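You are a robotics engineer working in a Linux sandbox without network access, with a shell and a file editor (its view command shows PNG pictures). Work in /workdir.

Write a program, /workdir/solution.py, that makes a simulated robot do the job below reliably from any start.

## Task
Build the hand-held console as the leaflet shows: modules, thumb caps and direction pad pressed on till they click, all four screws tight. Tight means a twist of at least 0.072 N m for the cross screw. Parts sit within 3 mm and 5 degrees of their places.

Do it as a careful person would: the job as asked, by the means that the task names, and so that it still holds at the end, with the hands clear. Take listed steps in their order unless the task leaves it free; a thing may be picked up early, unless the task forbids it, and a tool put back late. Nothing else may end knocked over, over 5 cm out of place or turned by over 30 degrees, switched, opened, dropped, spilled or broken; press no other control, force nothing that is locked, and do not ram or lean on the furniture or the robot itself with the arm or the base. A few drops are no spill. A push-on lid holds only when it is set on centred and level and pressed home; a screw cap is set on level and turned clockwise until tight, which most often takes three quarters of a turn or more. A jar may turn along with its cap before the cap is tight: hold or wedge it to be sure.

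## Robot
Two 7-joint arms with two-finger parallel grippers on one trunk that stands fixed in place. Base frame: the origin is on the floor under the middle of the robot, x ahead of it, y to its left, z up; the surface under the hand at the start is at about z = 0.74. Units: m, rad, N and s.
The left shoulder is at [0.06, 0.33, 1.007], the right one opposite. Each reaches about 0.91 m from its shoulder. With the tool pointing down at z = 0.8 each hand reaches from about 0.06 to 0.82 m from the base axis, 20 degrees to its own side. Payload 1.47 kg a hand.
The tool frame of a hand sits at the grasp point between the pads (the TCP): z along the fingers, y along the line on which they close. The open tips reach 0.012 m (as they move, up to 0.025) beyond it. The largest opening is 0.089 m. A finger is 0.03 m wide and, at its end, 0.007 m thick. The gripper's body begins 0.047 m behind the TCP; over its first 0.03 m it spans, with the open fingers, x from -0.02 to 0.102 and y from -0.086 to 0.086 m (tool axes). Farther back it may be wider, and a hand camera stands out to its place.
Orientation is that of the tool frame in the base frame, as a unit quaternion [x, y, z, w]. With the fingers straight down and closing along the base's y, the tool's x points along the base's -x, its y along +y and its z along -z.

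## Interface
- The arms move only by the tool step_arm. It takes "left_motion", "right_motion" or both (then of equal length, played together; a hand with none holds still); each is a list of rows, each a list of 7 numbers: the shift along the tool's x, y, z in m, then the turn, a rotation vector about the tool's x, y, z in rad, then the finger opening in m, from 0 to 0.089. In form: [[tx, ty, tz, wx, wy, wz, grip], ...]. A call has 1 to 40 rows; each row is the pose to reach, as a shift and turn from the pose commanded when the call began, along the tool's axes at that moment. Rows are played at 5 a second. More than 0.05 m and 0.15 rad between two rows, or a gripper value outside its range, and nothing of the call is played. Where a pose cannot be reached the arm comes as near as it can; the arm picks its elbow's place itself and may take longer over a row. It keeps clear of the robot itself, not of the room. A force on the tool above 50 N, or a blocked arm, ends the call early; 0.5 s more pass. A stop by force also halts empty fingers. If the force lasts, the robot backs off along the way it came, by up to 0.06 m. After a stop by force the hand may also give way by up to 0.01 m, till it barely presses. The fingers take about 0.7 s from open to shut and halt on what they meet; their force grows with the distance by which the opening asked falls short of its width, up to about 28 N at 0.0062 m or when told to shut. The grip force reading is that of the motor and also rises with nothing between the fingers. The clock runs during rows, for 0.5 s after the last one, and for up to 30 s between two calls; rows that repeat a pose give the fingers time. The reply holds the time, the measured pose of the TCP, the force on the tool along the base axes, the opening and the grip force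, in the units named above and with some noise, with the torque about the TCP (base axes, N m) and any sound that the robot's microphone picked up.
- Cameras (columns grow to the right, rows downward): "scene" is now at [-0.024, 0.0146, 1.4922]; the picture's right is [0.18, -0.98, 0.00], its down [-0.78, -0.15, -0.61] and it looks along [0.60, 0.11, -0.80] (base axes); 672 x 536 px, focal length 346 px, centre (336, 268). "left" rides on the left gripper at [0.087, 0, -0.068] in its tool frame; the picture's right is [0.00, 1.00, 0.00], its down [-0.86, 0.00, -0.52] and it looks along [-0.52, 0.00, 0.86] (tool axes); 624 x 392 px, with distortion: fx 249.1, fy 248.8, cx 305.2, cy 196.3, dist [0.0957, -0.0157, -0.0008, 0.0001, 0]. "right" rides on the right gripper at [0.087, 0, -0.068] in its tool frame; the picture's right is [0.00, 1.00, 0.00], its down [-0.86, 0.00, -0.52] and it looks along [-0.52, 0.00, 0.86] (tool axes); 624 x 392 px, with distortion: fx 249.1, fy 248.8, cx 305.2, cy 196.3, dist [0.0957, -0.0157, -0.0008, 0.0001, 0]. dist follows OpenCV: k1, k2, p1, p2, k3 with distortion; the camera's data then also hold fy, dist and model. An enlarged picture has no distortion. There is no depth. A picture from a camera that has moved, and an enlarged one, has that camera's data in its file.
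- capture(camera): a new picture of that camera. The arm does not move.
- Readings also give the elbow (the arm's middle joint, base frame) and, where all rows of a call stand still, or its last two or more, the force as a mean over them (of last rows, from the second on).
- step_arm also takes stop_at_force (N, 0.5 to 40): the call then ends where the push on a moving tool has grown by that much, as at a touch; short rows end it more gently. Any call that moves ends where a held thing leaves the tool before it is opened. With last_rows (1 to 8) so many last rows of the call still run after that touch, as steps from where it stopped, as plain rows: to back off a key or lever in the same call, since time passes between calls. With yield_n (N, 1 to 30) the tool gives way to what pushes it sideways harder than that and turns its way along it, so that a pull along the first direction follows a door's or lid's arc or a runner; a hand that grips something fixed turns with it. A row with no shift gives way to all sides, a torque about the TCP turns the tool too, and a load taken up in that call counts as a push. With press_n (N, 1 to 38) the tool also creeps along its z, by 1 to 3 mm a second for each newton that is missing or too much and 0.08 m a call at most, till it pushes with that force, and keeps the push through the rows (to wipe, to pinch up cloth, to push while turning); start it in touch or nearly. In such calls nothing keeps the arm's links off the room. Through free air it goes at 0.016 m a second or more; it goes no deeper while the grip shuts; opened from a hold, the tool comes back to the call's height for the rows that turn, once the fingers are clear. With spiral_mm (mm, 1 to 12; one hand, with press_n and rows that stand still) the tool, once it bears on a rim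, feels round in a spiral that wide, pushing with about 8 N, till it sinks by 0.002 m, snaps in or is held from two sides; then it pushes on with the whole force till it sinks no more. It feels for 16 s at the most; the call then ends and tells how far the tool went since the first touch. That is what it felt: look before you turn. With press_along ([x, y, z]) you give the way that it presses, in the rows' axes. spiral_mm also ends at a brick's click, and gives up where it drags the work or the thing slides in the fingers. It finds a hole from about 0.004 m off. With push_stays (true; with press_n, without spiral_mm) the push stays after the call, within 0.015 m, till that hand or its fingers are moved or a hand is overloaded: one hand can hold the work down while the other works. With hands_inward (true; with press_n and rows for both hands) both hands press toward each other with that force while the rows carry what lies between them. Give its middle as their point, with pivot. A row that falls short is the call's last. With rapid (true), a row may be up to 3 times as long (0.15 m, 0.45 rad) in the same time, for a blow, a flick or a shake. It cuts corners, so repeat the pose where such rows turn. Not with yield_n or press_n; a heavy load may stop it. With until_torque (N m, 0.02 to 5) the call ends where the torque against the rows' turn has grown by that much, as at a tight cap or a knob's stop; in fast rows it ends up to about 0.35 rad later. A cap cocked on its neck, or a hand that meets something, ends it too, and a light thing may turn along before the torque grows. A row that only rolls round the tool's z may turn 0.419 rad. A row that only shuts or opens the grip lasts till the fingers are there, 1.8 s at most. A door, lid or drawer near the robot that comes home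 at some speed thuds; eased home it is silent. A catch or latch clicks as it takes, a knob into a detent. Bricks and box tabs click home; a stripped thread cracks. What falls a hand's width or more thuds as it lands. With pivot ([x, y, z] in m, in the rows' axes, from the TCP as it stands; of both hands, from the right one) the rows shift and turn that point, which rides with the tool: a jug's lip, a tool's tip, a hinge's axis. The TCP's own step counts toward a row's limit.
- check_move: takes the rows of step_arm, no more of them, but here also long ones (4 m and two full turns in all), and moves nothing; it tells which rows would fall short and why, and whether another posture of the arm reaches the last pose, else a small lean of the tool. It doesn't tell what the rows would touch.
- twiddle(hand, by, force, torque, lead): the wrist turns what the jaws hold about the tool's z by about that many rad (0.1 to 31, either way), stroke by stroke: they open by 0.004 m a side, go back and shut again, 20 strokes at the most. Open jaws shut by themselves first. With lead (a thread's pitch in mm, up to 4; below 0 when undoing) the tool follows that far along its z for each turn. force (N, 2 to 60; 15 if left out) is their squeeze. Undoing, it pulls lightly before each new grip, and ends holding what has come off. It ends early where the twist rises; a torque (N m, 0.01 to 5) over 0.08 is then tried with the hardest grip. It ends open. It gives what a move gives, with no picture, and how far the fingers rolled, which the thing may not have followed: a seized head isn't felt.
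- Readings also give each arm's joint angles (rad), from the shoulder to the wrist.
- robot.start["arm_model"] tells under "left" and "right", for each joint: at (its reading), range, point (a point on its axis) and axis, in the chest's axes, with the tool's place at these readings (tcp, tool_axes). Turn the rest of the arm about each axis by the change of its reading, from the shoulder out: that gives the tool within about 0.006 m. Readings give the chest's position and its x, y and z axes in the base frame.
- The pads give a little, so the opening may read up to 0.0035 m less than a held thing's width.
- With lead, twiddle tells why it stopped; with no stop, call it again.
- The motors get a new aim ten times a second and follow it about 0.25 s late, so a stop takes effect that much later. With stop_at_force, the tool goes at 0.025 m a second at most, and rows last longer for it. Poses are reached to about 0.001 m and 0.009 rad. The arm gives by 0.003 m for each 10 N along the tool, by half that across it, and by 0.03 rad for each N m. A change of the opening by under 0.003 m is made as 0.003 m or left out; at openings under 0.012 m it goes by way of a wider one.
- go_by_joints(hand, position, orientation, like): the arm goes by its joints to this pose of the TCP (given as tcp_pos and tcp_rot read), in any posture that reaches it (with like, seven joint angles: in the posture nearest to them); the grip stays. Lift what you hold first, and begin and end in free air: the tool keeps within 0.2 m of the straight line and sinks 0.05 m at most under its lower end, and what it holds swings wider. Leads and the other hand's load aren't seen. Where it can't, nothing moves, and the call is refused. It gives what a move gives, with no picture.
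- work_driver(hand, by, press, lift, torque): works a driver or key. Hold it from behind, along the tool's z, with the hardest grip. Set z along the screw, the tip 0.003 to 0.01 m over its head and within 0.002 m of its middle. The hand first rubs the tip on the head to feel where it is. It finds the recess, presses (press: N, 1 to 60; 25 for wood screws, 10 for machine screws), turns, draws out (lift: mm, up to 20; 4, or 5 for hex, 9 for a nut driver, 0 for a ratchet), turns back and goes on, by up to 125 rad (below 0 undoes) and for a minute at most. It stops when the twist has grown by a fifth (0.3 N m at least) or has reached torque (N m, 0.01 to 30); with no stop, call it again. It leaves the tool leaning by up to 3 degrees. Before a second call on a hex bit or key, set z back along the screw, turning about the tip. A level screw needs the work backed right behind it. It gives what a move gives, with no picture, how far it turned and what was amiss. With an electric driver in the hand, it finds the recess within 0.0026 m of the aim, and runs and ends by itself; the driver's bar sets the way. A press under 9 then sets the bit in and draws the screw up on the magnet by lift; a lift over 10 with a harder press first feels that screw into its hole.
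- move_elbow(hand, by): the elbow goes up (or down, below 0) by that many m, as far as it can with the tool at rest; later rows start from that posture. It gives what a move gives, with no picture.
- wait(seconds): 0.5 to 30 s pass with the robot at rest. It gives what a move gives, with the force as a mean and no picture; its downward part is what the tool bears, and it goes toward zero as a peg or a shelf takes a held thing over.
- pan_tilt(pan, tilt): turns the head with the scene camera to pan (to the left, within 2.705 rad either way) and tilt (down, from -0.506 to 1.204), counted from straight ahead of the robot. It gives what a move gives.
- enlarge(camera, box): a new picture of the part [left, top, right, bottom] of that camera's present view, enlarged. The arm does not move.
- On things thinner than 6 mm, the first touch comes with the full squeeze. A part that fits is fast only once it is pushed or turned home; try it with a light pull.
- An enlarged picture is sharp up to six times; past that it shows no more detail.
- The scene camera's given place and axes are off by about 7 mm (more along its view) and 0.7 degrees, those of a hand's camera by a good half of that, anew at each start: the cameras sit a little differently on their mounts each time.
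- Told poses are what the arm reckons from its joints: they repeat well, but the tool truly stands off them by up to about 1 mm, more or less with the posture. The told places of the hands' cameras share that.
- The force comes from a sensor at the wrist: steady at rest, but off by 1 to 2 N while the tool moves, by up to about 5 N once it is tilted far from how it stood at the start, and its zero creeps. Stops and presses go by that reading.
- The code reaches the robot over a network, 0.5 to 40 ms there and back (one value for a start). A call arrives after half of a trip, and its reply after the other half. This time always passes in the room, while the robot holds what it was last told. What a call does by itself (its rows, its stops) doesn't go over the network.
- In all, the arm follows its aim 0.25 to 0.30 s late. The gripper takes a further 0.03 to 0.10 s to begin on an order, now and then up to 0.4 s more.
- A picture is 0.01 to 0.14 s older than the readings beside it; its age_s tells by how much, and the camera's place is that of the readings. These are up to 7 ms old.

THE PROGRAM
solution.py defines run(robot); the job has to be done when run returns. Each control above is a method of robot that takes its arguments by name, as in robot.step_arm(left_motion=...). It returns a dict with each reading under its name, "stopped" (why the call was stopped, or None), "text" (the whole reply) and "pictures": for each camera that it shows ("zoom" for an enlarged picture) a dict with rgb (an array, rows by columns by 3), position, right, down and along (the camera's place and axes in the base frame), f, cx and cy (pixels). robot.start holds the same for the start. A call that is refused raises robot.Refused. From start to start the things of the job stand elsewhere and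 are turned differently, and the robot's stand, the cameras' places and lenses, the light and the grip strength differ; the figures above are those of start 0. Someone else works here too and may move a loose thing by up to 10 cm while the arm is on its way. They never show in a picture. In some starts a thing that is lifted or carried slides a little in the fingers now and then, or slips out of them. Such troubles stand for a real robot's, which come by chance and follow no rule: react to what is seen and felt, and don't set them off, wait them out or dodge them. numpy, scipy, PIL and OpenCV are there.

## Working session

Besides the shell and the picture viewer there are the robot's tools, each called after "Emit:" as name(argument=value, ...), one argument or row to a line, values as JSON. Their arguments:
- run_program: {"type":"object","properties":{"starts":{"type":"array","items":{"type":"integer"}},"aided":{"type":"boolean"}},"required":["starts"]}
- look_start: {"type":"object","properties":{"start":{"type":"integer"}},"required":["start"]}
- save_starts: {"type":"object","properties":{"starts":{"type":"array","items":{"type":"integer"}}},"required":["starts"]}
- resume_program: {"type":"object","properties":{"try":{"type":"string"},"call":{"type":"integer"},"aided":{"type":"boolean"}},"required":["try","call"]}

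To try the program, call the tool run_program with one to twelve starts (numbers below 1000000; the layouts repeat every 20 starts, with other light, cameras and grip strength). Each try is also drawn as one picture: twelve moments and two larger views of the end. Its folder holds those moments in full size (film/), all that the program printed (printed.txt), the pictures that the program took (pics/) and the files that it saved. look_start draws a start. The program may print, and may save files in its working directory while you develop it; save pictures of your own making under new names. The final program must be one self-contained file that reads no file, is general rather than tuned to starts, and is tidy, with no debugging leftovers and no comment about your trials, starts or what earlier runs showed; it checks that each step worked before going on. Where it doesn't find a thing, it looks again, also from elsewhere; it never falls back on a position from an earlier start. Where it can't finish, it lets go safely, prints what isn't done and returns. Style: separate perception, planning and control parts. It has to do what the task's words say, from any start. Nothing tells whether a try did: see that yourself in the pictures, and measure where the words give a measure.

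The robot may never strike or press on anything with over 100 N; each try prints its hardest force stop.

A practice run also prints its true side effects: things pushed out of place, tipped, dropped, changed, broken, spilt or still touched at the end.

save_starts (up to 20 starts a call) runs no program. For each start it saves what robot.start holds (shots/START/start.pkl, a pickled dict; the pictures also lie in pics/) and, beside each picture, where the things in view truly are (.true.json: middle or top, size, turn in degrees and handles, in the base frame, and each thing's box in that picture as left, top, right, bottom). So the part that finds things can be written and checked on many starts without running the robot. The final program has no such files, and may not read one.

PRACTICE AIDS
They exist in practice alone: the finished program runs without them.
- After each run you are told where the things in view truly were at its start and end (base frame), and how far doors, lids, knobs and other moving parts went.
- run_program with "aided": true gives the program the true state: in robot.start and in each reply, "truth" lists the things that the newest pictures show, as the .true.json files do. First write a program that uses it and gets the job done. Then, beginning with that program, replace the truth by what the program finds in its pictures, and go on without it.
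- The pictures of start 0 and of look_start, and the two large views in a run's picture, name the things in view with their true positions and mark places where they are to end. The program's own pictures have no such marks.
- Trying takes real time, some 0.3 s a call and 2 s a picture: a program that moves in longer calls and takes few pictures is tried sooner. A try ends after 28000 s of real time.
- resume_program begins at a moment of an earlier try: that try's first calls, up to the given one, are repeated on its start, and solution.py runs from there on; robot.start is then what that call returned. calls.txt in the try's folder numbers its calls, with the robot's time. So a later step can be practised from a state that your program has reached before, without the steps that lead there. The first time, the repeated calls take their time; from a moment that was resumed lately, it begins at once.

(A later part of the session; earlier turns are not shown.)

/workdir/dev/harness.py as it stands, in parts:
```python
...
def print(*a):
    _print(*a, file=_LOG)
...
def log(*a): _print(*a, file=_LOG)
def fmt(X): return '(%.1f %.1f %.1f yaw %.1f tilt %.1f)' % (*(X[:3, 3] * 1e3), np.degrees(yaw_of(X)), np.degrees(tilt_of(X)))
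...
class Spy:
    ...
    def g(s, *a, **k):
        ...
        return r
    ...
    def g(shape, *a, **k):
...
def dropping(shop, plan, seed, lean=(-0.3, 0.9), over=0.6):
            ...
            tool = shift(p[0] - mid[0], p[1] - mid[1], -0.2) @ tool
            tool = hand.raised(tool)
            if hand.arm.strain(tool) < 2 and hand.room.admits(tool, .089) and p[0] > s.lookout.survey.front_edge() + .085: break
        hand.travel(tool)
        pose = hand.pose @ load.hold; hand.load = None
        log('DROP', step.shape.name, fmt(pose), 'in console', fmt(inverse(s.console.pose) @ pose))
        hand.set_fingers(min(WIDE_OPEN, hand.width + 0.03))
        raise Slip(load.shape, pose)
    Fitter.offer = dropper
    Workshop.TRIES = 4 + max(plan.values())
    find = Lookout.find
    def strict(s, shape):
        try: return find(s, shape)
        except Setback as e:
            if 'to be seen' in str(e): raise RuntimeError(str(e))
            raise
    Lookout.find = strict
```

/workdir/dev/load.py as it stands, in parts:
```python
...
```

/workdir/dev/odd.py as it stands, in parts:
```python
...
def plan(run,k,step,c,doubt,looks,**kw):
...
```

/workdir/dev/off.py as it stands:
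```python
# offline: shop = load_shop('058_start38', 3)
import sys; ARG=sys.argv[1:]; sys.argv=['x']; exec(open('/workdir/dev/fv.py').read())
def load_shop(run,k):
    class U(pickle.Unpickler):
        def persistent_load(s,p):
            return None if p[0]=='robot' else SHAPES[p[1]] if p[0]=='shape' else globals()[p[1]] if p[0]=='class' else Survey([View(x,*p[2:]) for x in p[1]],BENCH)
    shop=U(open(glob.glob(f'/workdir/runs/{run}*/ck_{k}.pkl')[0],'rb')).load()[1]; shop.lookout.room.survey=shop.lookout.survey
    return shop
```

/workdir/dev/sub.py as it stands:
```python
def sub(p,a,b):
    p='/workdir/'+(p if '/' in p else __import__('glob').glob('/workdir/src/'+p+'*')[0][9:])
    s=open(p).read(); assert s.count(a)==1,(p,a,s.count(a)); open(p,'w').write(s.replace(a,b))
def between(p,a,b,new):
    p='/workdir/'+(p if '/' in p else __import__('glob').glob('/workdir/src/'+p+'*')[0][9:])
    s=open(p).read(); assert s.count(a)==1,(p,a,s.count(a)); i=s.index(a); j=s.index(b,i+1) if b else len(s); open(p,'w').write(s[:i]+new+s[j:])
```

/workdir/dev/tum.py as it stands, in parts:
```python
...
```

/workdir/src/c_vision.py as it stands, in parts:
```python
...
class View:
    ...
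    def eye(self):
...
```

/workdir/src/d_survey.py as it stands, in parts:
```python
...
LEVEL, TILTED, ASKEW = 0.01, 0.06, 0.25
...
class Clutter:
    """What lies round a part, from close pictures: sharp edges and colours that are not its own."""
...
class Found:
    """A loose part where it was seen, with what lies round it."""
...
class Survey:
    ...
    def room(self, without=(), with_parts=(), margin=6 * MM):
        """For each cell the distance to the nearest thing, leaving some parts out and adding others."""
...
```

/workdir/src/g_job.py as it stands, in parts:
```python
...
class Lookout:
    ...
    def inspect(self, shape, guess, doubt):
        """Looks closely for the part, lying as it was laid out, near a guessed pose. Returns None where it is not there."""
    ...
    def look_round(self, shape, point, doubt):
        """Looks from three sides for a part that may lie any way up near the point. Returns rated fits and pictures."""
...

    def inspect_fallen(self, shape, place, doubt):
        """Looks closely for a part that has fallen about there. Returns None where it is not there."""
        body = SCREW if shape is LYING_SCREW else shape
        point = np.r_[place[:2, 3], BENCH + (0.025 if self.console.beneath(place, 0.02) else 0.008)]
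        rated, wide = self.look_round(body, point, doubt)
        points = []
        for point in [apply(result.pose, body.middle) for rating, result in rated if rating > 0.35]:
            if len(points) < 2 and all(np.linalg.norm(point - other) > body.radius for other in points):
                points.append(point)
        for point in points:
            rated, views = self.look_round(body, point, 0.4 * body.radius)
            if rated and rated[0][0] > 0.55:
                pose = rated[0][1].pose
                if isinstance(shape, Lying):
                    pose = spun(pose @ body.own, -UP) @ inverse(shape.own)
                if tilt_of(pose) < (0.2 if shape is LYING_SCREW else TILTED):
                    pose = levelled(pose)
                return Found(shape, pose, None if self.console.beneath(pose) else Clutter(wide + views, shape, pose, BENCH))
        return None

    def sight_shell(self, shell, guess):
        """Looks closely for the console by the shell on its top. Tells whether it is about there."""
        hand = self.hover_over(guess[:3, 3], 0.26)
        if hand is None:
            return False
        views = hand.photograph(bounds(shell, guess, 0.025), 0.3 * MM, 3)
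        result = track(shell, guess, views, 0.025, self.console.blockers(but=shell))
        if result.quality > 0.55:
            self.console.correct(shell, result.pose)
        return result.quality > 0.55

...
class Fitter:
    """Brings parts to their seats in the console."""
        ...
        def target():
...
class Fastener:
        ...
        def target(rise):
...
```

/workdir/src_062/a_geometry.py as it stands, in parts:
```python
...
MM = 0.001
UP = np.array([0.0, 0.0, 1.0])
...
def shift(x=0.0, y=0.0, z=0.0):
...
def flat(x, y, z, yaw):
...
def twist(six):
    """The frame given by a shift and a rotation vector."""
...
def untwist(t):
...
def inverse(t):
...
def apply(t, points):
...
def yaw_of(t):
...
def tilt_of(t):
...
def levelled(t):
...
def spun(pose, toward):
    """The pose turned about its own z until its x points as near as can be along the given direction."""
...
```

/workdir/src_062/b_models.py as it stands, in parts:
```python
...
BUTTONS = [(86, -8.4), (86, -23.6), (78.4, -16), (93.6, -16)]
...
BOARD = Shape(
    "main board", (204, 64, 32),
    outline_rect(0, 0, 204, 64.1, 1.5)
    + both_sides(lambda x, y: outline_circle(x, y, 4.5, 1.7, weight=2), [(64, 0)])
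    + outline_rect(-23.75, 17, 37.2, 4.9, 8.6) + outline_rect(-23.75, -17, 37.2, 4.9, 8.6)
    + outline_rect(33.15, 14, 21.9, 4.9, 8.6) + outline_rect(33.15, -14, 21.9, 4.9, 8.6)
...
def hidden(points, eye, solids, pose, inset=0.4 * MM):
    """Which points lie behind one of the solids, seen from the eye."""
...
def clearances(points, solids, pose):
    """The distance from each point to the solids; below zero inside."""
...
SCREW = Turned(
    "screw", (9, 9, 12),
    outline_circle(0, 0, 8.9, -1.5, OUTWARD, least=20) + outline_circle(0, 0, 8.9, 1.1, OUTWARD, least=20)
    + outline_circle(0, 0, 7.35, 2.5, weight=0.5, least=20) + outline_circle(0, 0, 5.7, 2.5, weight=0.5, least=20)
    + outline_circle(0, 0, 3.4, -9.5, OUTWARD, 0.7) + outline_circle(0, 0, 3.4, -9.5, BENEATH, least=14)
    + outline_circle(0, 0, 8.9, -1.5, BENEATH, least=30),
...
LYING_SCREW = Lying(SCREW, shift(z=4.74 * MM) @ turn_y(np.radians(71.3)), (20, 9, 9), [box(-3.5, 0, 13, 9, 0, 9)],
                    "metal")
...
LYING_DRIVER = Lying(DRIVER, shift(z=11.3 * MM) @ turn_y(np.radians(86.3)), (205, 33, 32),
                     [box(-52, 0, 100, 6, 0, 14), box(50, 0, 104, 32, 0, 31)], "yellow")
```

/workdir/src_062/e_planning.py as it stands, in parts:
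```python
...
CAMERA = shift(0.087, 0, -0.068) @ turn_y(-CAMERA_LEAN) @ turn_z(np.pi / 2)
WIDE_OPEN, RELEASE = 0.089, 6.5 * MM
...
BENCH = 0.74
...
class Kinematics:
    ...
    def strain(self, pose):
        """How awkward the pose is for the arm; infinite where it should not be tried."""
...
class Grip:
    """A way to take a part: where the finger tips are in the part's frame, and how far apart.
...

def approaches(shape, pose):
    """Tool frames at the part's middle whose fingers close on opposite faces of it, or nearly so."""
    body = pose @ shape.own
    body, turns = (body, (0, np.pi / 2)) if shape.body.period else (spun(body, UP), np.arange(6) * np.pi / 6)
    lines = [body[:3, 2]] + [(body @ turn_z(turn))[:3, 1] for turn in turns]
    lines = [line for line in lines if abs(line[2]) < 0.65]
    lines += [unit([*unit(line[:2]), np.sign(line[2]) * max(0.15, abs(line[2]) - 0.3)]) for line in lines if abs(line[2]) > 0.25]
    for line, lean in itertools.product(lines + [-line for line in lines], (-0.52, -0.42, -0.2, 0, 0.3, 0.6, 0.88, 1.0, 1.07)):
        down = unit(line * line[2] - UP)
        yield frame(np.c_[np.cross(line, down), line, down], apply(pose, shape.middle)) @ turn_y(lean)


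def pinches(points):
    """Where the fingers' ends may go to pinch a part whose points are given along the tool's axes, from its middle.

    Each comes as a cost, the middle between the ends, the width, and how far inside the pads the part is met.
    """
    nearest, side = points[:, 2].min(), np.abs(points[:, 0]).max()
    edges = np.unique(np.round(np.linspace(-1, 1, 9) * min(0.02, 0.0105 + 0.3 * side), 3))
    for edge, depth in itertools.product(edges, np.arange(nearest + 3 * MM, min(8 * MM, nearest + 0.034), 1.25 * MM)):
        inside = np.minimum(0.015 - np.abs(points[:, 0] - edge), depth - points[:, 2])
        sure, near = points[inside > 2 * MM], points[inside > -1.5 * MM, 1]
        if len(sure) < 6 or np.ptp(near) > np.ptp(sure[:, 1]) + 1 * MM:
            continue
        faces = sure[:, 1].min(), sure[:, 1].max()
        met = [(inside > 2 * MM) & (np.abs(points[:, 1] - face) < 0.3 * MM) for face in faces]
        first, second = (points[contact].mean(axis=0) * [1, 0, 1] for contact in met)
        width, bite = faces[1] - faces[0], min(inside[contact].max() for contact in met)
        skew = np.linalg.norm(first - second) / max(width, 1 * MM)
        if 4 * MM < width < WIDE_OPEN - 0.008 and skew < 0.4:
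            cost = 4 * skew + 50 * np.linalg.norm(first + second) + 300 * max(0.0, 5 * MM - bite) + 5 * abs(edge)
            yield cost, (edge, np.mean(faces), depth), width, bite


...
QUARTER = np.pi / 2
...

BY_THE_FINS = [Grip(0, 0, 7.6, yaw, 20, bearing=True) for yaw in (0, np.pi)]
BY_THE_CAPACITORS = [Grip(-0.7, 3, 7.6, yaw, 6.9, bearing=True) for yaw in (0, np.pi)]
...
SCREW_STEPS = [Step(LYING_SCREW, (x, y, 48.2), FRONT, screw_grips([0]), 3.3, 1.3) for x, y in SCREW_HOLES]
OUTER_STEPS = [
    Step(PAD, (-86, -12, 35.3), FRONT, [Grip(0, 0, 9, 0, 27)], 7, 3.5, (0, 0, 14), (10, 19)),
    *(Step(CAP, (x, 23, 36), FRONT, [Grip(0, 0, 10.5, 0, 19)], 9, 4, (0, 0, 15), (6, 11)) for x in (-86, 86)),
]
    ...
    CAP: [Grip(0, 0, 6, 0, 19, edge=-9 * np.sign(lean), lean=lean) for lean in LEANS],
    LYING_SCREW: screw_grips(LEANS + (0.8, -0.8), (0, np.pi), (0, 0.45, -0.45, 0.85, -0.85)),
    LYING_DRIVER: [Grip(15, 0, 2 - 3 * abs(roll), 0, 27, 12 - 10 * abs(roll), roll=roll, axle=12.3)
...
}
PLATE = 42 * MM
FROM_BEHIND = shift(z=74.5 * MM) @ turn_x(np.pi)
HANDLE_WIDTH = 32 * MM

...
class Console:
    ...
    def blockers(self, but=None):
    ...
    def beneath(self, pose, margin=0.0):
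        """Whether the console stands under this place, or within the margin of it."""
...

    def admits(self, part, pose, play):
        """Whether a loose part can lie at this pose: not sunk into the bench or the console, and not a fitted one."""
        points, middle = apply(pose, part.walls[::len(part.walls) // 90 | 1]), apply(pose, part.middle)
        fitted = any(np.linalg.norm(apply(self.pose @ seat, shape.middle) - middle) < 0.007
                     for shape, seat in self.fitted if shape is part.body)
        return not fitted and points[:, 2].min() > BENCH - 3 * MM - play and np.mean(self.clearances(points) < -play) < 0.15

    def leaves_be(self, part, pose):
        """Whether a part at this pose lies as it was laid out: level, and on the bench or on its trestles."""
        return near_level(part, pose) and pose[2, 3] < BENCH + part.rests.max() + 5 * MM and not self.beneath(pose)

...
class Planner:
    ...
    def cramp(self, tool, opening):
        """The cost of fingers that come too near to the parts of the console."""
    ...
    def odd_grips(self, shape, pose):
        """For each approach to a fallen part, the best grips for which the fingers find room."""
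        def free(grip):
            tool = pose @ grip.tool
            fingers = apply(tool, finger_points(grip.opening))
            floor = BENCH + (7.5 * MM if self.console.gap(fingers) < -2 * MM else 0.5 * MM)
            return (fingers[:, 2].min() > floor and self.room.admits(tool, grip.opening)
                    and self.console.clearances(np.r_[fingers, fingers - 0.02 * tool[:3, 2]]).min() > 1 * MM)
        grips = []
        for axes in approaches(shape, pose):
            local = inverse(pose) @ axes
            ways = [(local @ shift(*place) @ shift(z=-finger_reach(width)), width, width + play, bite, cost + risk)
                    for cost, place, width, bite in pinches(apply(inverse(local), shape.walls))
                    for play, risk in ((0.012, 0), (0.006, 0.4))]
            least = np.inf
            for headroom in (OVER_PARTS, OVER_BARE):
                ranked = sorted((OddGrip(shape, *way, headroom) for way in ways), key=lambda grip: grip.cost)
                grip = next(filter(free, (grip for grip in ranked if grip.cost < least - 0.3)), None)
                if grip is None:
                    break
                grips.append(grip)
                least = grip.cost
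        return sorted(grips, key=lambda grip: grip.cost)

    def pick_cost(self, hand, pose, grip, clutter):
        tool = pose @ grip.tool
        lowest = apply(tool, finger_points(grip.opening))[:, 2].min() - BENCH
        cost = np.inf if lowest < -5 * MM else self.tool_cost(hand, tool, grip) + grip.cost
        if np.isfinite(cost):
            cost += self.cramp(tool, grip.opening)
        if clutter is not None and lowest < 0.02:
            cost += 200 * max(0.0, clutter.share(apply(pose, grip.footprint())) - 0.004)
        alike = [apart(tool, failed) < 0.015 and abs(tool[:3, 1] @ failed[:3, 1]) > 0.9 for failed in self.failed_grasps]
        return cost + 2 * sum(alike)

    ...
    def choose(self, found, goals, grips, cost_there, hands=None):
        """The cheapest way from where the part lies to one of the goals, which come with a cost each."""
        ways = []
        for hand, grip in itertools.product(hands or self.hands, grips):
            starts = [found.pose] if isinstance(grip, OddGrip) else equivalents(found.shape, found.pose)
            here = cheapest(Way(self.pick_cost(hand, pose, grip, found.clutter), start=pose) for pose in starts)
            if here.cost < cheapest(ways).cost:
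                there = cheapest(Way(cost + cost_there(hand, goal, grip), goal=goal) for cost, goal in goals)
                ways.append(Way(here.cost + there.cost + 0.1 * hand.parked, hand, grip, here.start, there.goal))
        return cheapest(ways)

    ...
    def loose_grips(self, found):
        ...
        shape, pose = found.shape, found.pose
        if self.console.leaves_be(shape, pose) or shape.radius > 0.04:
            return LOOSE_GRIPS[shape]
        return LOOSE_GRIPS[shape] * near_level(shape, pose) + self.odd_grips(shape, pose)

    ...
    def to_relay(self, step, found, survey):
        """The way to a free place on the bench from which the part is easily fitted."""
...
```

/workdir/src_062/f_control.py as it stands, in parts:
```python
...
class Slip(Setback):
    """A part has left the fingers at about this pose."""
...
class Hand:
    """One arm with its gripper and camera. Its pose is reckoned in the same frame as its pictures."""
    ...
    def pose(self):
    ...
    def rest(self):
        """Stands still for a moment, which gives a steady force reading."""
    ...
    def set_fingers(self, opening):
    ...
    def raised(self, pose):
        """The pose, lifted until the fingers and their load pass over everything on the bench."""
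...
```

```bash
cd /workdir && cat > /tmp/e1.py <<'EOF'
exec(open('/workdir/dev/sub.py').read())
# approaches along the console's walls
sub('e_','''def approaches(shape, pose):
    """Tool frames at the part's middle whose fingers close on opposite faces of it, or nearly so."""''','''def approaches(shape, pose, walls):
    """Tool frames at the part's middle whose fingers close on opposite faces of it, nearly so, or along given walls."""''')
sub('e_','''for line in lines if abs(line[2]) > 0.25]
''','''for line in lines if abs(line[2]) > 0.25]
    lines += [wall for wall in walls if all(abs(wall @ line) < 0.995 for line in lines)]
''')
sub('e_','''        if 4 * MM < width < WIDE_OPEN - 0.008 and skew < 0.4:
            cost = 4 * skew + 50''','''        if 4 * MM < width < WIDE_OPEN - 0.008 and skew < 0.9:
            cost = max(4 * skew, 14 * skew - 4) + 50''')
sub('e_','for axes in approaches(shape, pose):','for axes in approaches(shape, pose, self.console.pose[:3, :2].T if self.console.beneath(pose, 0.04) else []):')
sub('e_','''        if self.console.leaves_be(shape, pose) or shape.radius > 0.04:
''','''        if shape.radius > 0.04 or (self.console.leaves_be(shape, pose) and not self.console.beneath(pose, shape.radius + 0.02)):
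''')
sub('e_','''        if np.isfinite(cost):
            cost += self.cramp(tool, grip.opening)
''','''        if np.isfinite(cost):
            cost += self.cramp(tool, grip.opening) + 6 * self.console.hides(shape, pose, (shift(z=0.025) @ tool @ CAMERA)[:3, 3])
''')
sub('e_','def pick_cost(self, hand, pose, grip, clutter):','def pick_cost(self, hand, shape, pose, grip, clutter):')
sub('e_','self.pick_cost(hand, pose, grip, found.clutter)','self.pick_cost(hand, found.shape, pose, grip, found.clutter)')
between('e_','    def admits(self, part, pose, play):','    def leaves_be','''    def hides(self, part, pose, eye):
        """The share of a loose part that the console hides from the eye."""
        if not self.beneath(pose, 0.07):
            return 0.0
        points = apply(pose, part.walls[::len(part.walls) // 40 | 1]) + 2 * MM * UP
        return float(np.any([hidden(points, eye, *blocker) for blocker in self.blockers()], axis=0).mean())

    def admits(self, part, pose, play):
        """Whether a loose part can lie at this pose: not sunk into the bench or the console, and not a fitted look-alike."""
        points, middle = apply(pose, part.walls[::len(part.walls) // 90 | 1]), apply(pose, part.middle)
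        alike = [apply(self.pose @ seat, spot) for shape, seat in self.fitted
                 for spot in [shape.middle] * (shape is part.body) + BUTTON_TOPS * (shape is BOARD and part is SCREW)]
        return (all(np.linalg.norm(spot - middle) > 0.008 for spot in alike) and points[:, 2].min() > BENCH - 3 * MM - play
                and np.mean(self.clearances(points) < -play) < 0.15)

''')
sub('e_','PLATE = 42 * MM\n','PLATE = 42 * MM\nBUTTON_TOPS = [np.array((x, y, 32)) * MM for x, y in BUTTONS]\n')
sub('g_','''            if rated and rated[0][0] > 0.55:
''','''            if rated and rated[0][0] > (0.65 if body is SCREW else 0.55):
''')
sub('g_','''Clutter(wide + views, shape, pose, BENCH))
        return None
''','''Clutter(wide + views, shape, pose, BENCH))
            found = None if body is not SCREW or self.console.beneath(shift(*point)) else self.inspect(shape, shift(*point), 0.008)
            if found is not None:
                return found
        return None
''')
EOF
python3 /tmp/e1.py; sed -n 1,40p dev/odd.py | cut -c1-200
```

```text
exec(open('/workdir/dev/tum.py').read().split("if __name__")[0])
def plan(run,k,step,c,doubt,looks,**kw):
    shop=load_shop(run,k); sh=step.shape; body=SCREW if sh is LYING_SCREW else sh
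    F,views=load_fits(run); looks=[views_n(F,views,l) for l in looks]; c=np.array(c)
    t=time.time()
    R=recognise_tumbled(body,looks,c-doubt,c+doubt,[(.7395,kw.get('height',.045))],shop.console.admits,shop.console.blockers())
    pose=R[0][1].pose
    if sh is LYING_SCREW: pose=spun(pose,-UP)@inverse(sh.own)
    print(run,sh.name,round(R[0][0],2),fmt(pose),'%.1fs'%(time.time()-t)); t=time.time()
    G=shop.planner.odd_grips(sh,pose); print(' grips',len(G),'%.1fs'%(time.time()-t)); t=time.time()
    def say(g): 
        T=pose@g.tool
        return 'cost %.2f w%.1f open %.1f leeway %.1f tooltilt %.0f low %.1f rest tilt %.0f lay tilt %.0f'%(g.cost,g.width*1e3,g.opening*1e3,g.leeway*1e3,np.degrees(np.pi-tilt_of(T)),apply(T,finger_po
    for g in G[:4]: print('   ',say(g))
    w=shop.planner.to_relay(step,Found(sh,pose),shop.lookout.survey)
    print(' way %.2f'%w.cost,'%.1fs'%(time.time()-t), *((w.hand.side,say(w.grip) if isinstance(w.grip,OddGrip) else 'plain') if w.hand else ()))
plan('059_start25',5,INNER_STEPS[5],(.5028,.0627),.035,[[388,389],[391,392]])
plan('059_start46',4,INNER_STEPS[4],(.42,.1354),.03,[[449,450],[452,453]])
plan('059_start40',8,SCREW_STEPS[0],(.458,-.071),.008,[[568,569],[571,572]],height=.002)
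plan('058_start20',1,INNER_STEPS[1],(.538,.047),.04,[[183,184],[186,187]])
shop=load_shop('058_start20',1)
from scipy import ndimage
sv=shop.lookout.survey; P=sv.plan.points; m=sv.spare*(P[...,0]<.62)*(P[...,0]>.35)*(abs(P[...,1])<.3); c=P[np.unravel_index(m.argmax(),m.shape)]; print(c,m.max())
for step,h in ((INNER_STEPS[1],8.6),(INNER_STEPS[2],9),(INNER_STEPS[4],14.4),(INNER_STEPS[5],14.6),(OUTER_STEPS[0],13.6),(OUTER_STEPS[1],15)):
  for name,X in (('flip',shift(z=h*MM)@turn_x(np.pi)),('side',turn_x(np.pi/2))):
    sh=step.shape; pose=flat(c[0],c[1],BENCH,.4)@X; pose=shift(z=BENCH-apply(pose,sh.hull)[:,2].min())@pose
    t=time.time(); w=shop.planner.to_relay(step,Found(sh,pose),sv); g=w.grip
    print(sh.name,name,'way %.2f'%w.cost,'%.1fs'%(time.time()-t),'' if g is None else 'cost %.2f w%.1f leeway %.1f tooltilt %.0f rest tilt %.0f lay tilt %.0f drop %.1f'%(g.cost,g.width*1e3,g.leeway*1e
```

```bash
cd /workdir && cat > dev/wall.py <<'EOF'
exec(open('/workdir/dev/off.py').read())
shop=load_shop('065',10); C=shop.console; sv=shop.lookout.survey
print(fmt(C.pose))
for step in (SCREW_STEPS[2],OUTER_STEPS[1],OUTER_STEPS[0]):
  sh=step.shape
  for yaw in (0,15,30,45,60,90,-30,-60,-90)[:9 if sh is LYING_SCREW else 1]:
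    pose=C.pose@flat(-.02,.07,0,np.radians(yaw)); y=apply(inverse(C.pose)@pose,sh.hull)[:,1].min()
    pose=levelled(C.pose@shift(y=.0552-y)@inverse(C.pose)@pose); pose[2,3]=BENCH
    t=time.time(); w=shop.planner.to_relay(step,Found(sh,pose),sv); g=w.grip
    T=w.start@g.tool if g else None
    print(sh.name,yaw,'way %.2f'%w.cost,'%.1fs'%(time.time()-t),'' if g is None else '%s cost %.2f w%.1f open %.1f leeway %.1f tooltilt %.0f yaw %.0f cramp %.1f'%(type(g).__name__,g.cost,g.width*1e3,g.opening*1e3,g.leeway*1e3,np.degrees(np.pi-tilt_of(T)),np.degrees(yaw_of(T)),shop.planner.cramp(T,g.opening)))
EOF
python3 dev/wall.py
```

```text
(332.4 -73.6 741.3 yaw -89.4 tilt 0.6)
screw 0 way 4.71 13.4s OddGrip cost 2.42 w11.9 open 23.9 leeway 1.2 tooltilt 0 yaw 1 cramp 0.4
screw 15 way 10.44 14.3s Grip cost 0.24 w9.0 open 17.1 leeway 2.3 tooltilt 7 yaw -74 cramp 8.5
screw 30 way 6.00 15.7s Grip cost 1.70 w9.0 open 22.4 leeway 2.3 tooltilt 0 yaw -11 cramp 2.5
screw 45 way 3.47 16.1s Grip cost 1.70 w9.0 open 22.4 leeway 2.3 tooltilt 0 yaw 4 cramp 0.0
screw 60 way 2.64 14.8s Grip cost 0.90 w9.0 open 20.8 leeway 2.3 tooltilt 0 yaw -4 cramp 0.0
screw 90 way 1.70 14.6s Grip cost 0.00 w9.0 open 19.0 leeway 2.3 tooltilt 0 yaw 1 cramp 0.0
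screw -30 way 3.38 14.7s OddGrip cost 1.50 w12.8 open 24.8 leeway 1.2 tooltilt 0 yaw 1 cramp 0.0
screw -60 way 5.02 14.8s Grip cost 0.90 w9.0 open 20.8 leeway 2.3 tooltilt 0 yaw 5 cramp 2.3
screw -90 way 3.62 13.9s Grip cost 0.00 w9.0 open 19.0 leeway 2.3 tooltilt 0 yaw 1 cramp 1.8
thumb cap 0 way 0.95 13.8s OddGrip cost 0.77 w19.0 open 31.0 leeway 3.1 tooltilt 11 yaw 1 cramp 0.0
direction pad 0 way 0.60 4.6s OddGrip cost 0.37 w27.0 open 39.0 leeway 7.3 tooltilt 0 yaw 1 cramp 0.0
```

```bash
cd /workdir && echo "059_start53 8 12 7 {'screw':1}" > dev/ck.txt; ./mk m15
```

```text
(no output)
```

Emit:
resume_program(
  try="059_start53",
  call=641,
)

```text
start 53: the program ran to its end; ended at 1042 s after 171 calls; force stops 0; side effects: hand front is still touched; picture: runs/066_start53/film.png
truly, at the start (base frame, m): beige back shell middle [0.614, 0.165, 0.76], turned -90.0 degrees; silver flat battery middle [0.536, -0.179, 0.745], turned -34.0 degrees; green main board middle [0.75, 0.169, 0.77], turned 79.0 degrees; black screen middle [0.707, 0.435, 0.757], turned -91.0 degrees; teal front shell middle [0.5, 0.457, 0.754], turned -108.0 degrees; round speaker middle [0.484, 0.128, 0.744], turned -74.0 degrees; round speaker middle [0.48, 0.075, 0.744], turned -75.0 degrees; blue processor module middle [0.535, -0.038, 0.747], turned 59.0 degrees; red amplifier module middle [0.449, -0.102, 0.747], turned 110.0 degrees; black thumb cap middle [0.644, -0.022, 0.748], turned 33.0 degrees; black thumb cap middle [0.601, -0.117, 0.748], turned 19.0 degrees; orange direction pad middle [0.441, -0.218, 0.747], turned -169.0 degrees; cross screw middle [0.424, 0.106, 0.744], turned 108.0 degrees; cross screw middle [0.71, -0.194, 0.744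], turned -3.0 degrees; cross screw middle [0.594, -0.242, 0.744], turned 24.0 degrees; cross screw middle [0.554, -0.104, 0.744], turned -143.0 degrees
truly, at the end (base frame, m): beige back shell middle [0.334, -0.074, 0.76], turned -89.0 degrees; green main board middle [0.338, -0.074, 0.769], turned -89.0 degrees; black screen middle [0.338, -0.074, 0.774], turned 91.0 degrees; teal front shell middle [0.335, -0.074, 0.769], turned -89.0 degrees; round speaker middle [0.303, -0.016, 0.747], turned -45.0 degrees; black thumb cap middle [0.601, -0.117, 0.748], turned 19.0 degrees; orange direction pad middle [0.441, -0.218, 0.747], turned -169.0 degrees; cross screw middle [0.394, -0.063, 0.744], turned -6.0 degrees; cross screw middle [0.594, -0.242, 0.744], turned 24.0 degrees; cross screw middle [0.554, -0.104, 0.744], turned -143.0 degrees; screw block middle [0.704, -0.035, 0.747], turned -90.0 degrees; cross screwdriver middle [0.79, -0.094, 0.755], turned -84.0 degrees; board trestle middle [0.739, 0.204, 0.747], turned -82.0 degrees
setback: the screw slipped out of the fingers
setback: the hand met something on its way down
setback: the hand met something on its way down
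setback: the hand met something on its way down
setback: the hand met something on its way down
FAILED fit the screw
```

```bash
cd /workdir && ./ev 066 200 140 | grep -v "look_over\|find_on"; n=$(grep -n "met something" runs/066*/log.txt | head -1 | cut -d: -f1); ./ln 066 $((n-14)) $n 200
```

```text
1:TASK 9 fit the screw
22: best_turn screw [661] (707.5 -191.6 739.2 yaw 177.8 tilt 0.0) q1.07 s48 rating 1.07
23:> to_seat way 1.89 right w9 gcost 0.24 to (281.9 36.8 787.7 yaw -179.1 tilt 71.5)
43:DROP screw (397.3 -93.9 806.9 yaw 161.4 tilt 7.9) in console (20.5 64.7 66.8 yaw -108.8 tilt 7.9)
45:setback: the screw slipped out of the fingers
65: RT screw [687..] (361.6 -115.8 782.1 yaw -93.0 tilt 85.5) q0.34 s118 rating 0.34
70: RT screw [696..] (394.1 -59.1 743.4 yaw 88.1 tilt 141.4) q0.42 s76 rating 0.42
74: best_turn screw [703] (393.8 -58.5 738.8 yaw 97.7 tilt 0.0) q1.10 s49 rating 1.10
75:> to_seat way 11.91 right w9 gcost 0.00 to (283.1 35.6 785.9 yaw -164.0 tilt 71.3)
82:> to_relay way 12.16 right w9 gcost 0.00 to (472.0 -60.0 740.0 yaw 30.0 tilt 0.0)
91:setback: the hand met something on its way down
109: best_turn screw [733] (393.9 -58.6 738.8 yaw 97.5 tilt 0.0) q1.06 s47 rating 1.06
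110:> to_seat way 21.14 right w9 gcost 0.00 to (283.5 35.8 785.7 yaw -163.9 tilt 71.3)
117:> to_relay way 20.75 right w9 gcost 0.60 to (464.0 -60.0 740.0 yaw 90.0 tilt 0.0)
126:setback: the hand met something on its way down
144: best_turn screw [763] (393.9 -58.6 738.9 yaw 96.7 tilt 0.0) q1.01 s45 rating 1.01
145:> to_seat way 20.37 right w9 gcost 0.00 to (283.5 36.2 785.7 yaw -163.9 tilt 71.3)
152:> to_relay way 20.35 right w9 gcost 0.60 to (464.0 -60.0 740.0 yaw 90.0 tilt 0.0)
161:setback: the hand met something on its way down
179: best_turn screw [793] (394.2 -58.7 738.4 yaw 97.3 tilt 0.0) q1.01 s45 rating 1.01
180:> to_seat way 19.00 right w9 gcost 0.00 to (283.7 36.3 785.6 yaw -163.9 tilt 71.2)
187:> to_relay way 19.04 right w9 gcost 0.60 to (464.0 -60.0 740.0 yaw 90.0 tilt 0.0)
196:setback: the hand met something on its way down
 #704 t892 go_b r [-0.39 -0.68 -0.03 2.77 0.21 1.12 -1.03] p [309.9 -393.4 919.4] F [0.2 -0.1 -0.2] M [10. 60. -20.] w88.8 g0 
 #705 t894 go_b r [-1.2 -0.33 0. 2.27 0. 1.2 0.] p [198.3 -681.2 1001.8] F [0.7 -0.2 0.1] M [10. 110. -10.] w88.8 g0 
> glance [69s]
 #706 t895 pan_ r [-1.2 -0.33 0. 2.27 0. 1.2 0.] {'pan': 0.1, 'tilt': 0.88} p [198.8 -680.9 1001.8] F [0.7 -0.4 0.4] M [60. 120. -10.] w88.8 g0 
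 head [5.24 1.91 7.39 -0.68 15.38 -14.1] 9
> to_relay way 12.16 right w9 gcost 0.00 to (472.0 -60.0 740.0 yaw 30.0)
> pick screw way 11.91 right w9 gcost 0.00 to (283.1 35.6 785.9 yaw -164.0 tilt 71.3) [88s]
 #716 t912 go_b r [-0.25 -0.79 0.01 2.85 0. 1.08 -0.5] p [297.3 -388.8 910.9] F [0.2 -0.6 0.4] M [100. 40. -10.] w88.8 g0 
 #717 t914 go_b r [0.49 0.06 0.11 2.45 -0.01 0.63 -1.1] p [398.2 -96.9 819.6] F [1.3 -0.3 0.7] M [40. 160. -20.] w88.8 g0 
 #718 t915 step r 2x[0 19.] p [397.8 -97. 819.2] F [0.4 -0.4 0.6] M [50. 60. -10.] w18.3 g0 
 track screw [719] (393.9 -58.4 738.8 yaw 97.1) q0.87 s36 moved [0.03 -0.15 0.02 0. 0. -10.48]
 #720 t916 step r 1x[-0.01 0.02 -12.95 0. 0. 0. 19.] p [397.7 -97.3 832.3] F [0.6 -0.5 0.3] M [50. 90. -10.] w18.3 g0 
 #721 t917 step r 2x[50.13 0.63 0.01 3.11 -0.25 9.3 19.] p [391.7 -47.3 831.9] F [0.1 -0.8 0.3] M [100. 20. -10.] w18.3 g0 
 #722 t919 step r 5x[-0.02 0.08 45.5 0.75 0.15 -0.58 19.] sf5 p [391.6 -47.5 808.2] F [0.1 -0.5 1.5] M [10. 60. -10.] w18.3 g0 STOP4
setback: the hand met something on its way down
```

```bash
cd /workdir && cat > /tmp/e1.py <<'EOF'
exec(open('/workdir/dev/sub.py').read())
sub('e_','''BY_THE_FINS =''','''END_TO_END = [Grip(-3, 0, 0.9, side * QUARTER + skew, 13, 9, edge, risk=2.5 + 2 * abs(skew), shortfall=6.6)
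              for side in (-1, 1) for skew in np.arange(-3, 4) * 0.12 for edge in (-12.7, 12.7)]
BY_THE_FINS =''')
sub('e_','(0, 0.45, -0.45, 0.85, -0.85)),','(0, 0.45, -0.45, 0.85, -0.85)) + END_TO_END,')
EOF
python3 /tmp/e1.py; sed -i 's/for yaw in (0,15,30,45,60,90,-30,-60,-90)\[:9 if sh is LYING_SCREW else 1\]/for yaw in (0,7,15,24,-7,-15,-24)[:9 if sh is LYING_SCREW else 0]/' dev/wall.py; python3 dev/wall.py; ./mk m15
```

```text
(332.4 -73.6 741.3 yaw -89.4 tilt 0.6)
screw 0 way 4.34 17.3s Grip cost 2.50 w13.0 open 22.0 leeway 2.3 tooltilt 0 yaw 1 cramp 0.0
screw 7 way 4.57 17.9s Grip cost 2.74 w13.0 open 22.0 leeway 2.3 tooltilt 0 yaw 1 cramp 0.0
screw 15 way 5.47 17.2s Grip cost 2.98 w13.0 open 22.0 leeway 2.3 tooltilt 0 yaw 2 cramp 0.7
screw 24 way 5.80 16.7s Grip cost 3.22 w13.0 open 22.0 leeway 2.3 tooltilt 0 yaw 4 cramp 0.8
screw -7 way 3.80 16.3s OddGrip cost 1.94 w12.4 open 24.4 leeway 1.2 tooltilt 0 yaw 1 cramp 0.0
screw -15 way 3.41 15.8s OddGrip cost 1.53 w12.8 open 24.8 leeway 1.2 tooltilt 0 yaw 1 cramp 0.0
screw -24 way 3.08 16.0s OddGrip cost 1.20 w12.9 open 24.9 leeway 1.2 tooltilt 0 yaw 1 cramp 0.0
```

Emit:
resume_program(
  try="059_start53",
  call=641,
)

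```text
start 53: the program ran to its end; ended at 1762 s after 670 calls; force stops 0; side effects: none; picture: runs/067_start53/film.png
truly, at the start (base frame, m): beige back shell middle [0.614, 0.165, 0.76], turned -90.0 degrees; silver flat battery middle [0.536, -0.179, 0.745], turned -34.0 degrees; green main board middle [0.75, 0.169, 0.77], turned 79.0 degrees; black screen middle [0.707, 0.435, 0.757], turned -91.0 degrees; teal front shell middle [0.5, 0.457, 0.754], turned -108.0 degrees; round speaker middle [0.484, 0.128, 0.744], turned -74.0 degrees; round speaker middle [0.48, 0.075, 0.744], turned -75.0 degrees; blue processor module middle [0.535, -0.038, 0.747], turned 59.0 degrees; red amplifier module middle [0.449, -0.102, 0.747], turned 110.0 degrees; black thumb cap middle [0.644, -0.022, 0.748], turned 33.0 degrees; black thumb cap middle [0.601, -0.117, 0.748], turned 19.0 degrees; orange direction pad middle [0.441, -0.218, 0.747], turned -169.0 degrees; cross screw middle [0.424, 0.106, 0.744], turned 108.0 degrees; cross screw middle [0.71, -0.194, 0.744], turned -3.0 degrees; cross screw middle [0.594, -0.242, 0.744], turned 24.0 degrees; cross screw middle [0.554, -0.104, 0.744], turned -143.0 degrees
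truly, at the end (base frame, m): beige back shell middle [0.332, -0.074, 0.76], turned -90.0 degrees; green main board middle [0.336, -0.074, 0.769], turned -90.0 degrees; black screen middle [0.337, -0.075, 0.774], turned 90.0 degrees; teal front shell middle [0.332, -0.075, 0.769], turned -90.0 degrees; round speaker middle [0.302, -0.132, 0.747], turned -43.0 degrees; black thumb cap middle [0.644, -0.022, 0.748], turned 33.0 degrees; orange direction pad middle [0.441, -0.218, 0.747], turned -169.0 degrees; cross screw middle [0.378, -0.185, 0.785], turned 75.0 degrees; cross screw middle [0.287, -0.185, 0.785], turned -64.0 degrees; screw block middle [0.704, -0.035, 0.747], turned -90.0 degrees
setback: the screw slipped out of the fingers
setback: the screw slipped out of the fingers
setback: the screw slipped out of the fingers
setback: the screw slipped out of the fingers
strict < fetch < bring < install < persist < logged < work_through < go < main < run RuntimeError('no screw is to be seen')
```

```bash
cd /workdir && ./ev 067 200 140 | grep -v "look_over\|find_on" | cut -c1-110
```

```text
1:TASK 9 fit the screw
22: best_turn screw [661] (707.4 -191.7 739.1 yaw 178.4 tilt 0.0) q0.94 s42 rating 0.94
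23:> to_seat way 1.92 right w9 gcost 0.24 to (281.9 36.8 787.7 yaw -179.1 tilt 71.5)
43:DROP screw (398.1 -93.3 807.5 yaw 162.5 tilt 7.9) in console (19.8 65.6 67.4 yaw -107.7 tilt 7.8)
45:setback: the screw slipped out of the fingers
65: RT screw [687..] (411.9 -98.3 742.4 yaw -79.5 tilt 163.9) q0.35 s165 rating 0.35
70: RT screw [696..] (413.6 -98.7 742.5 yaw 155.1 tilt 140.6) q0.46 s103 rating 0.46
75: best_turn screw [704] (413.1 -98.8 738.7 yaw 159.7 tilt 0.0) q0.90 s40 rating 0.90
76:> to_seat way 41.88 right w9 gcost 0.24 to (282.9 36.7 785.7 yaw -178.9 tilt 71.3)
83:> to_relay way 1.32 left w9 gcost 0.00 to (464.0 -84.0 740.0 yaw 90.0 tilt 0.0)
125: best_turn screw [752] (465.8 -83.8 739.3 yaw 90.7 tilt 0.0) q0.95 s42 rating 0.95
126:> to_seat way 0.97 right w9 gcost 0.00 to (283.1 35.5 785.7 yaw -163.9 tilt 71.2)
177:CHECKPOINT 9 call 797
178:TASK 10 fit the screw
194: best_turn screw [806] (591.1 -241.0 738.7 yaw -156.2 tilt 0.0) q0.79 s35 rating 0.79
195:> to_seat way 2.28 right w9 gcost 0.24 to (377.8 -180.5 786.5 yaw 135.4 tilt 71.1)
215:DROP screw (431.8 -141.8 810.2 yaw -153.4 tilt 18.7) in console (69.5 97.0 70.4 yaw -64.1 tilt 18.8)
217:setback: the screw slipped out of the fingers
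237: RT screw [832..] (397.1 -112.0 744.0 yaw -58.0 tilt 69.9) q0.49 s83 rating 0.49
242: RT screw [841..] (396.8 -112.0 742.9 yaw -58.1 tilt 71.1) q0.66 s83 rating 0.66
243:> to_seat way 21.53 left w9 gcost 0.24 to (378.2 -186.9 785.2 yaw -134.1 tilt 71.2)
251:> to_relay way 4.17 right w9 gcost 1.70 to (472.0 -76.0 740.0 yaw -30.0 tilt 0.0)
272:setback: the screw slipped out of the fingers
292: RT screw [883..] (434.0 -68.6 741.9 yaw 125.4 tilt 93.6) q0.35 s106 rating 0.35
300:> find_fallen screw [303s]
310: RT screw [907..] (434.2 -62.8 743.8 yaw -121.7 tilt 122.4) q0.42 s150 rating 0.42
315: RT screw [916..] (434.6 -63.6 741.0 yaw 171.7 tilt 172.0) q0.45 s99 rating 0.45
319: best_turn screw [923] (434.2 -62.9 739.0 yaw 68.1 tilt 0.0) q0.91 s41 rating 0.91
320:> to_seat way 0.64 left w9 gcost 0.00 to (374.1 -186.6 785.1 yaw -149.6 tilt 71.2)
378:CHECKPOINT 10 call 975
379:TASK 11 fit the screw
394: best_turn screw [983] (421.9 103.1 740.9 yaw -78.1 tilt 0.0) q0.94 s42 rating 0.94
395:> to_seat way 1.72 right w9 gcost 0.00 to (281.3 -180.8 788.0 yaw 134.7 tilt 71.7)
420:DROP screw (357.7 3.2 808.4 yaw -60.4 tilt 19.1) in console (-76.8 27.2 66.7 yaw 29.7 tilt 19.1)
422:setback: the screw slipped out of the fingers
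442: RT screw [1014..] (358.6 -28.8 779.2 yaw -87.6 tilt 99.5) q0.36 s112 rating 0.36
447: RT screw [1023..] (358.6 -28.6 782.1 yaw 86.9 tilt 88.9) q0.38 s66 rating 0.38
456:> find_fallen screw [444s]
465: RT screw [1044..] (355.7 4.7 782.8 yaw 96.0 tilt 90.4) q0.33 s107 rating 0.33
470: RT screw [1053..] (311.8 -31.1 777.1 yaw 178.1 tilt 88.2) q0.46 s71 rating 0.46
477: RT screw [1060..] (362.6 12.6 785.1 yaw 37.6 tilt 154.8) q0.29 s54 rating 0.29
484: RT screw [1070..] (312.1 -115.8 777.9 yaw -4.5 tilt 90.4) q0.31 s79 rating 0.31
490: RT screw [1079..] (362.9 -115.9 786.9 yaw 92.8 tilt 91.2) q0.23 s37 rating 0.22
497: RT screw [1089..] (359.4 -154.9 785.4 yaw -158.3 tilt 89.5) q0.22 s55 rating 0.22
503: RT screw [1098..] (356.7 -151.5 782.6 yaw 84.1 tilt 78.8) q0.31 s98 rating 0.29
509: RT screw [1107..] (441.5 -205.8 743.1 yaw -83.9 tilt 94.5) q0.39 s135 rating 0.24
516: best_turn screw [1118] (554.9 -98.8 739.1 yaw 76.8 tilt 0.0) q0.87 s39 rating 0.87
517:> to_seat way 1.50 right w9 gcost 0.00 to (283.9 -180.8 785.3 yaw 135.5 tilt 71.4)
569:CHECKPOINT 11 call 1164
570:TASK 12 fit the screw
610: best_turn screw [1203] (798.8 -187.8 738.3 yaw 0.3 tilt 0.0) q0.51 s23 rating 0.51
635:> find_fallen screw [713s]
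644: RT screw [1237..] (359.5 -30.4 779.5 yaw -163.1 tilt 130.3) q0.29 s112 rating 0.29
650: RT screw [1246..] (312.8 -31.0 782.4 yaw 175.4 tilt 65.8) q0.39 s72 rating 0.39
655: RT screw [1255..] (311.8 -31.1 778.1 yaw 1.8 tilt 92.2) q0.48 s77 rating 0.48
661: RT screw [1261..] (360.2 -115.9 781.7 yaw 16.8 tilt 75.4) q0.26 s88 rating 0.26
667: RT screw [1270..] (361.8 10.9 780.3 yaw -129.8 tilt 170.4) q0.36 s55 rating 0.36
672: RT screw [1279..] (359.2 9.8 784.1 yaw 146.4 tilt 154.3) q0.26 s58 rating 0.26
678: RT screw [1285..] (360.1 -119.7 784.5 yaw -72.6 tilt 98.4) q0.31 s36 rating 0.31
685: RT screw [1295..] (359.1 -154.9 785.3 yaw -157.6 tilt 88.8) q0.23 s59 rating 0.23
691: RT screw [1304..] (436.4 -200.1 781.7 yaw -177.3 tilt 80.9) q0.28 s96 rating 0.28
735: if 'to be seen' in str(e): raise RuntimeError(str(e))
737:RuntimeError: no screw is to be seen
```

```bash
cd /workdir && cat > /tmp/e1.py <<'EOF'
exec(open('/workdir/dev/sub.py').read())
between('g_','    def inspect_fallen(self','    def sight_shell','''    def inspect_tumbled(self, shape, point, wide):
        """Looks closely at a point where the `wide` pictures seem to show the part."""
        body = SCREW if shape is LYING_SCREW else shape
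        rated, views = self.look_round(body, point, 0.4 * body.radius)
        if not rated or rated[0][0] < (0.65 if body is SCREW else 0.55):
            return self.inspect_screw(shape, shift(*point), 0.008)
        pose = rated[0][1].pose
        if isinstance(shape, Lying):
            pose = spun(pose @ body.own, -UP) @ inverse(shape.own)
        if tilt_of(pose) < (0.2 if shape is LYING_SCREW else TILTED):
            pose = levelled(pose)
        return Found(shape, pose, None if self.console.beneath(pose) else Clutter(wide + views, shape, pose, BENCH))

    def inspect_screw(self, shape, place, doubt):
        """A screw on the bench shows too faintly for the search in all attitudes, so it is also sought as it lies at rest."""
        return self.inspect(shape, place, doubt) if shape is LYING_SCREW and not self.console.beneath(place, -doubt) else None

    def inspect_fallen(self, shape, place, doubt):
        """Looks closely for a part that has fallen about there. Returns None where it is not there."""
        found = self.inspect_screw(shape, place, doubt)
        if found is not None:
            return found
        body = SCREW if shape is LYING_SCREW else shape
        point = np.r_[place[:2, 3], BENCH + (0.025 if self.console.beneath(place, 0.02) else 0.008)]
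        rated, wide = self.look_round(body, point, doubt)
        points = []
        for point in [apply(result.pose, body.middle) for rating, result in rated if rating > 0.33]:
            if len(points) < 2 and all(np.linalg.norm(point - other) > body.radius for other in points):
                points.append(point)
        return next(filter(None, (self.inspect_tumbled(shape, point, wide) for point in points)), None)

''')
sub('dev/harness.py',"    Fitter.offer = dropper\n","""    Fitter.offer = dropper
    travel = Hand.travel; left = [plan.get('screwdriver', 0)]; seen = set()
    def carrying(hand, target):
        load = hand.load; f = shop.fastener
        phase = (len(f.begun) > 0, )
        if load is not None and load.shape is LYING_DRIVER and load.width < .0295 and count.get(phase, 0) < left[0] and np.linalg.norm(target[:3, 3] - hand.pose[:3, 3]) > .1:
            count[phase] = count.get(phase, 0) + 1
            way = untwist(inverse(hand.pose) @ target)
            for _ in range(50):
                tool = hand.raised(hand.pose @ twist(way * rng.uniform(.1, 1)))
                if hand.arm.strain(tool) < 4 and hand.room.admits(tool, .089): break
            travel(hand, tool)
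            pose = hand.pose @ load.hold; hand.load = None
            log('DROP driver', fmt(pose), 'in console', fmt(inverse(shop.console.pose) @ pose))
            hand.set_fingers(min(WIDE_OPEN, hand.width + 0.03))
            raise Slip(load.shape, pose)
        return travel(hand, target)
    Hand.travel = carrying
""")
EOF
python3 /tmp/e1.py; grep -n "sim\|Load(LYING_DRIVER" src/g_job.py | head -3; grep -n "w2[5-9]\.\|w3[0-3]\." runs/059_start53*/log.txt | sed -n '40,44p' | cut -c1-200; echo "059_start53 12 20 3 {'screwdriver':2,'direction pad':2,'thumb cap':2}" > dev/ck.txt; ./mk m15
```

```text
442:        load = Load(LYING_DRIVER, hold, taker.width, giver.load.grip, giver.load.source)
574:  #499 t627 r0.4 step r 2x[49.79  0.24  0.43  2.83 -2.21 -0.18 32.  ]  p [535.3 -36.8 831.8] F [0.5 0.1 0.2] M [-20.  60.   0.] w31.6 g0  
575:  #500 t629 r0.8 step r 4x[-0.2   0.03 39.96  0.8  -0.15  0.19 32.  ] {'stop_at_force': 5} p [534.3 -37.4 791.9] F [ 0.1 -0.3  0. ] M [ 20.  40. -10.] w31.6 g0  
578:  #502 t630 r0.4 step r 2x[ 0.36 -0.22 -0.13  2.46  1.97  1.06 32.  ] {'stop_at_force': 6} p [534.9 -36.5 791.5] F [ 0.1 -0.1 -0.2] M [  0.  20. -10.] w31.6 g0  
579:  #503 t633 r0.9 step r 12x[-0.14  0.11 17.82 -1.13  0.    0.34 32.  ] {'stop_at_force': 3.5} p [535.1 -37.6 773.9] F [ 0.3 -0.2  0.3] M [ 10.  50. -10.] w31.6 g0  
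580:  #504 t635 r0.7 step r 9x[-0.01  0.01  3.5   0.    0.    0.   32.  ] {'stop_at_force': 1.5} p [535.3 -37.3 772.3] F [ 0.1 -0.2  0.7] M [ 10.  30. -10.] w31.6 g0 stopped in row 7 (right hand): the
```

Emit:
resume_program(
  try="059_start53",
  call=942,
)

```text
start 53: the program ran to its end; ended at 1438 s after 198 calls; force stops 0; side effects: none; picture: runs/068_start53/film.png
truly, at the start (base frame, m): beige back shell middle [0.614, 0.165, 0.76], turned -90.0 degrees; silver flat battery middle [0.536, -0.179, 0.745], turned -34.0 degrees; green main board middle [0.75, 0.169, 0.77], turned 79.0 degrees; black screen middle [0.707, 0.435, 0.757], turned -91.0 degrees; teal front shell middle [0.5, 0.457, 0.754], turned -108.0 degrees; round speaker middle [0.484, 0.128, 0.744], turned -74.0 degrees; round speaker middle [0.48, 0.075, 0.744], turned -75.0 degrees; blue processor module middle [0.535, -0.038, 0.747], turned 59.0 degrees; red amplifier module middle [0.449, -0.102, 0.747], turned 110.0 degrees; black thumb cap middle [0.644, -0.022, 0.748], turned 33.0 degrees; black thumb cap middle [0.601, -0.117, 0.748], turned 19.0 degrees; orange direction pad middle [0.441, -0.218, 0.747], turned -169.0 degrees; cross screw middle [0.424, 0.106, 0.744], turned 108.0 degrees; cross screw middle [0.71, -0.194, 0.744], turned -3.0 degrees; cross screw middle [0.594, -0.242, 0.744], turned 24.0 degrees; cross screw middle [0.554, -0.104, 0.744], turned -143.0 degrees
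truly, at the end (base frame, m): beige back shell middle [0.335, -0.075, 0.76], turned -89.0 degrees; green main board middle [0.338, -0.075, 0.769], turned -90.0 degrees; black screen middle [0.338, -0.075, 0.774], turned 91.0 degrees; teal front shell middle [0.334, -0.075, 0.769], turned -90.0 degrees; black thumb cap middle [0.644, -0.022, 0.748], turned 33.0 degrees; black thumb cap middle [0.601, -0.117, 0.748], turned 19.0 degrees; orange direction pad middle [0.441, -0.218, 0.747], turned -169.0 degrees; cross screw middle [0.29, -0.186, 0.785], turned -122.0 degrees; cross screw middle [0.381, -0.185, 0.785], turned -34.0 degrees; panel trestle middle [0.564, -0.737, 0.755], turned -90.0 degrees
setback: the screwdriver slipped out of the fingers
setback: no hand reaches the screwdriver
setback: no hand reaches the screwdriver
setback: no hand reaches the screwdriver
setback: no hand reaches the screwdriver
setback: no hand reaches the screwdriver
FAILED tighten a screw
```

```bash
cd /workdir && ./ev 068 200 140 | grep -v "look_over\|find_on" | cut -c1-130 | head -12; n=$(grep -n "recognise_tumbled\|best_turn" runs/068*/log.txt | sed -n '2,3p' | sed 's/.*driver \[\([0-9]*\).*/\1/'); python3 dev/fv.py 068 $n
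```

```text
1:TASK 13 tighten a screw
15: best_turn screwdriver [949..] (789.8 -90.8 738.4 yaw 95.6 tilt 0.0) q0.85 s247 rating 0.85
33:DROP driver (719.7 -61.6 824.0 yaw 96.7 tilt 8.2) in console (-6.2 384.9 89.0 yaw -173.9 tilt 8.6)
35:setback: the screwdriver slipped out of the fingers
54: RT screwdriver [977..] (689.9 -52.0 743.4 yaw -91.7 tilt 30.0) q0.15 s192 rating 0.12
61:> find_fallen screwdriver [285s]
72: RT screwdriver [1000..] (811.7 -62.8 739.4 yaw 80.7 tilt 0.5) q0.60 s733 rating 0.60
78: RT screwdriver [1009..] (817.3 -63.7 740.1 yaw 78.9 tilt 29.9) q0.61 s779 rating 0.61
85:setback: no hand reaches the screwdriver
109: best_turn screwdriver [1043..] (811.9 -62.6 738.5 yaw 80.6 tilt 0.0) q0.71 s304 rating 0.71
116:setback: no hand reaches the screwdriver
140: best_turn screwdriver [1071..] (811.6 -62.4 738.5 yaw 80.7 tilt 0.0) q0.70 s303 rating 0.70
```

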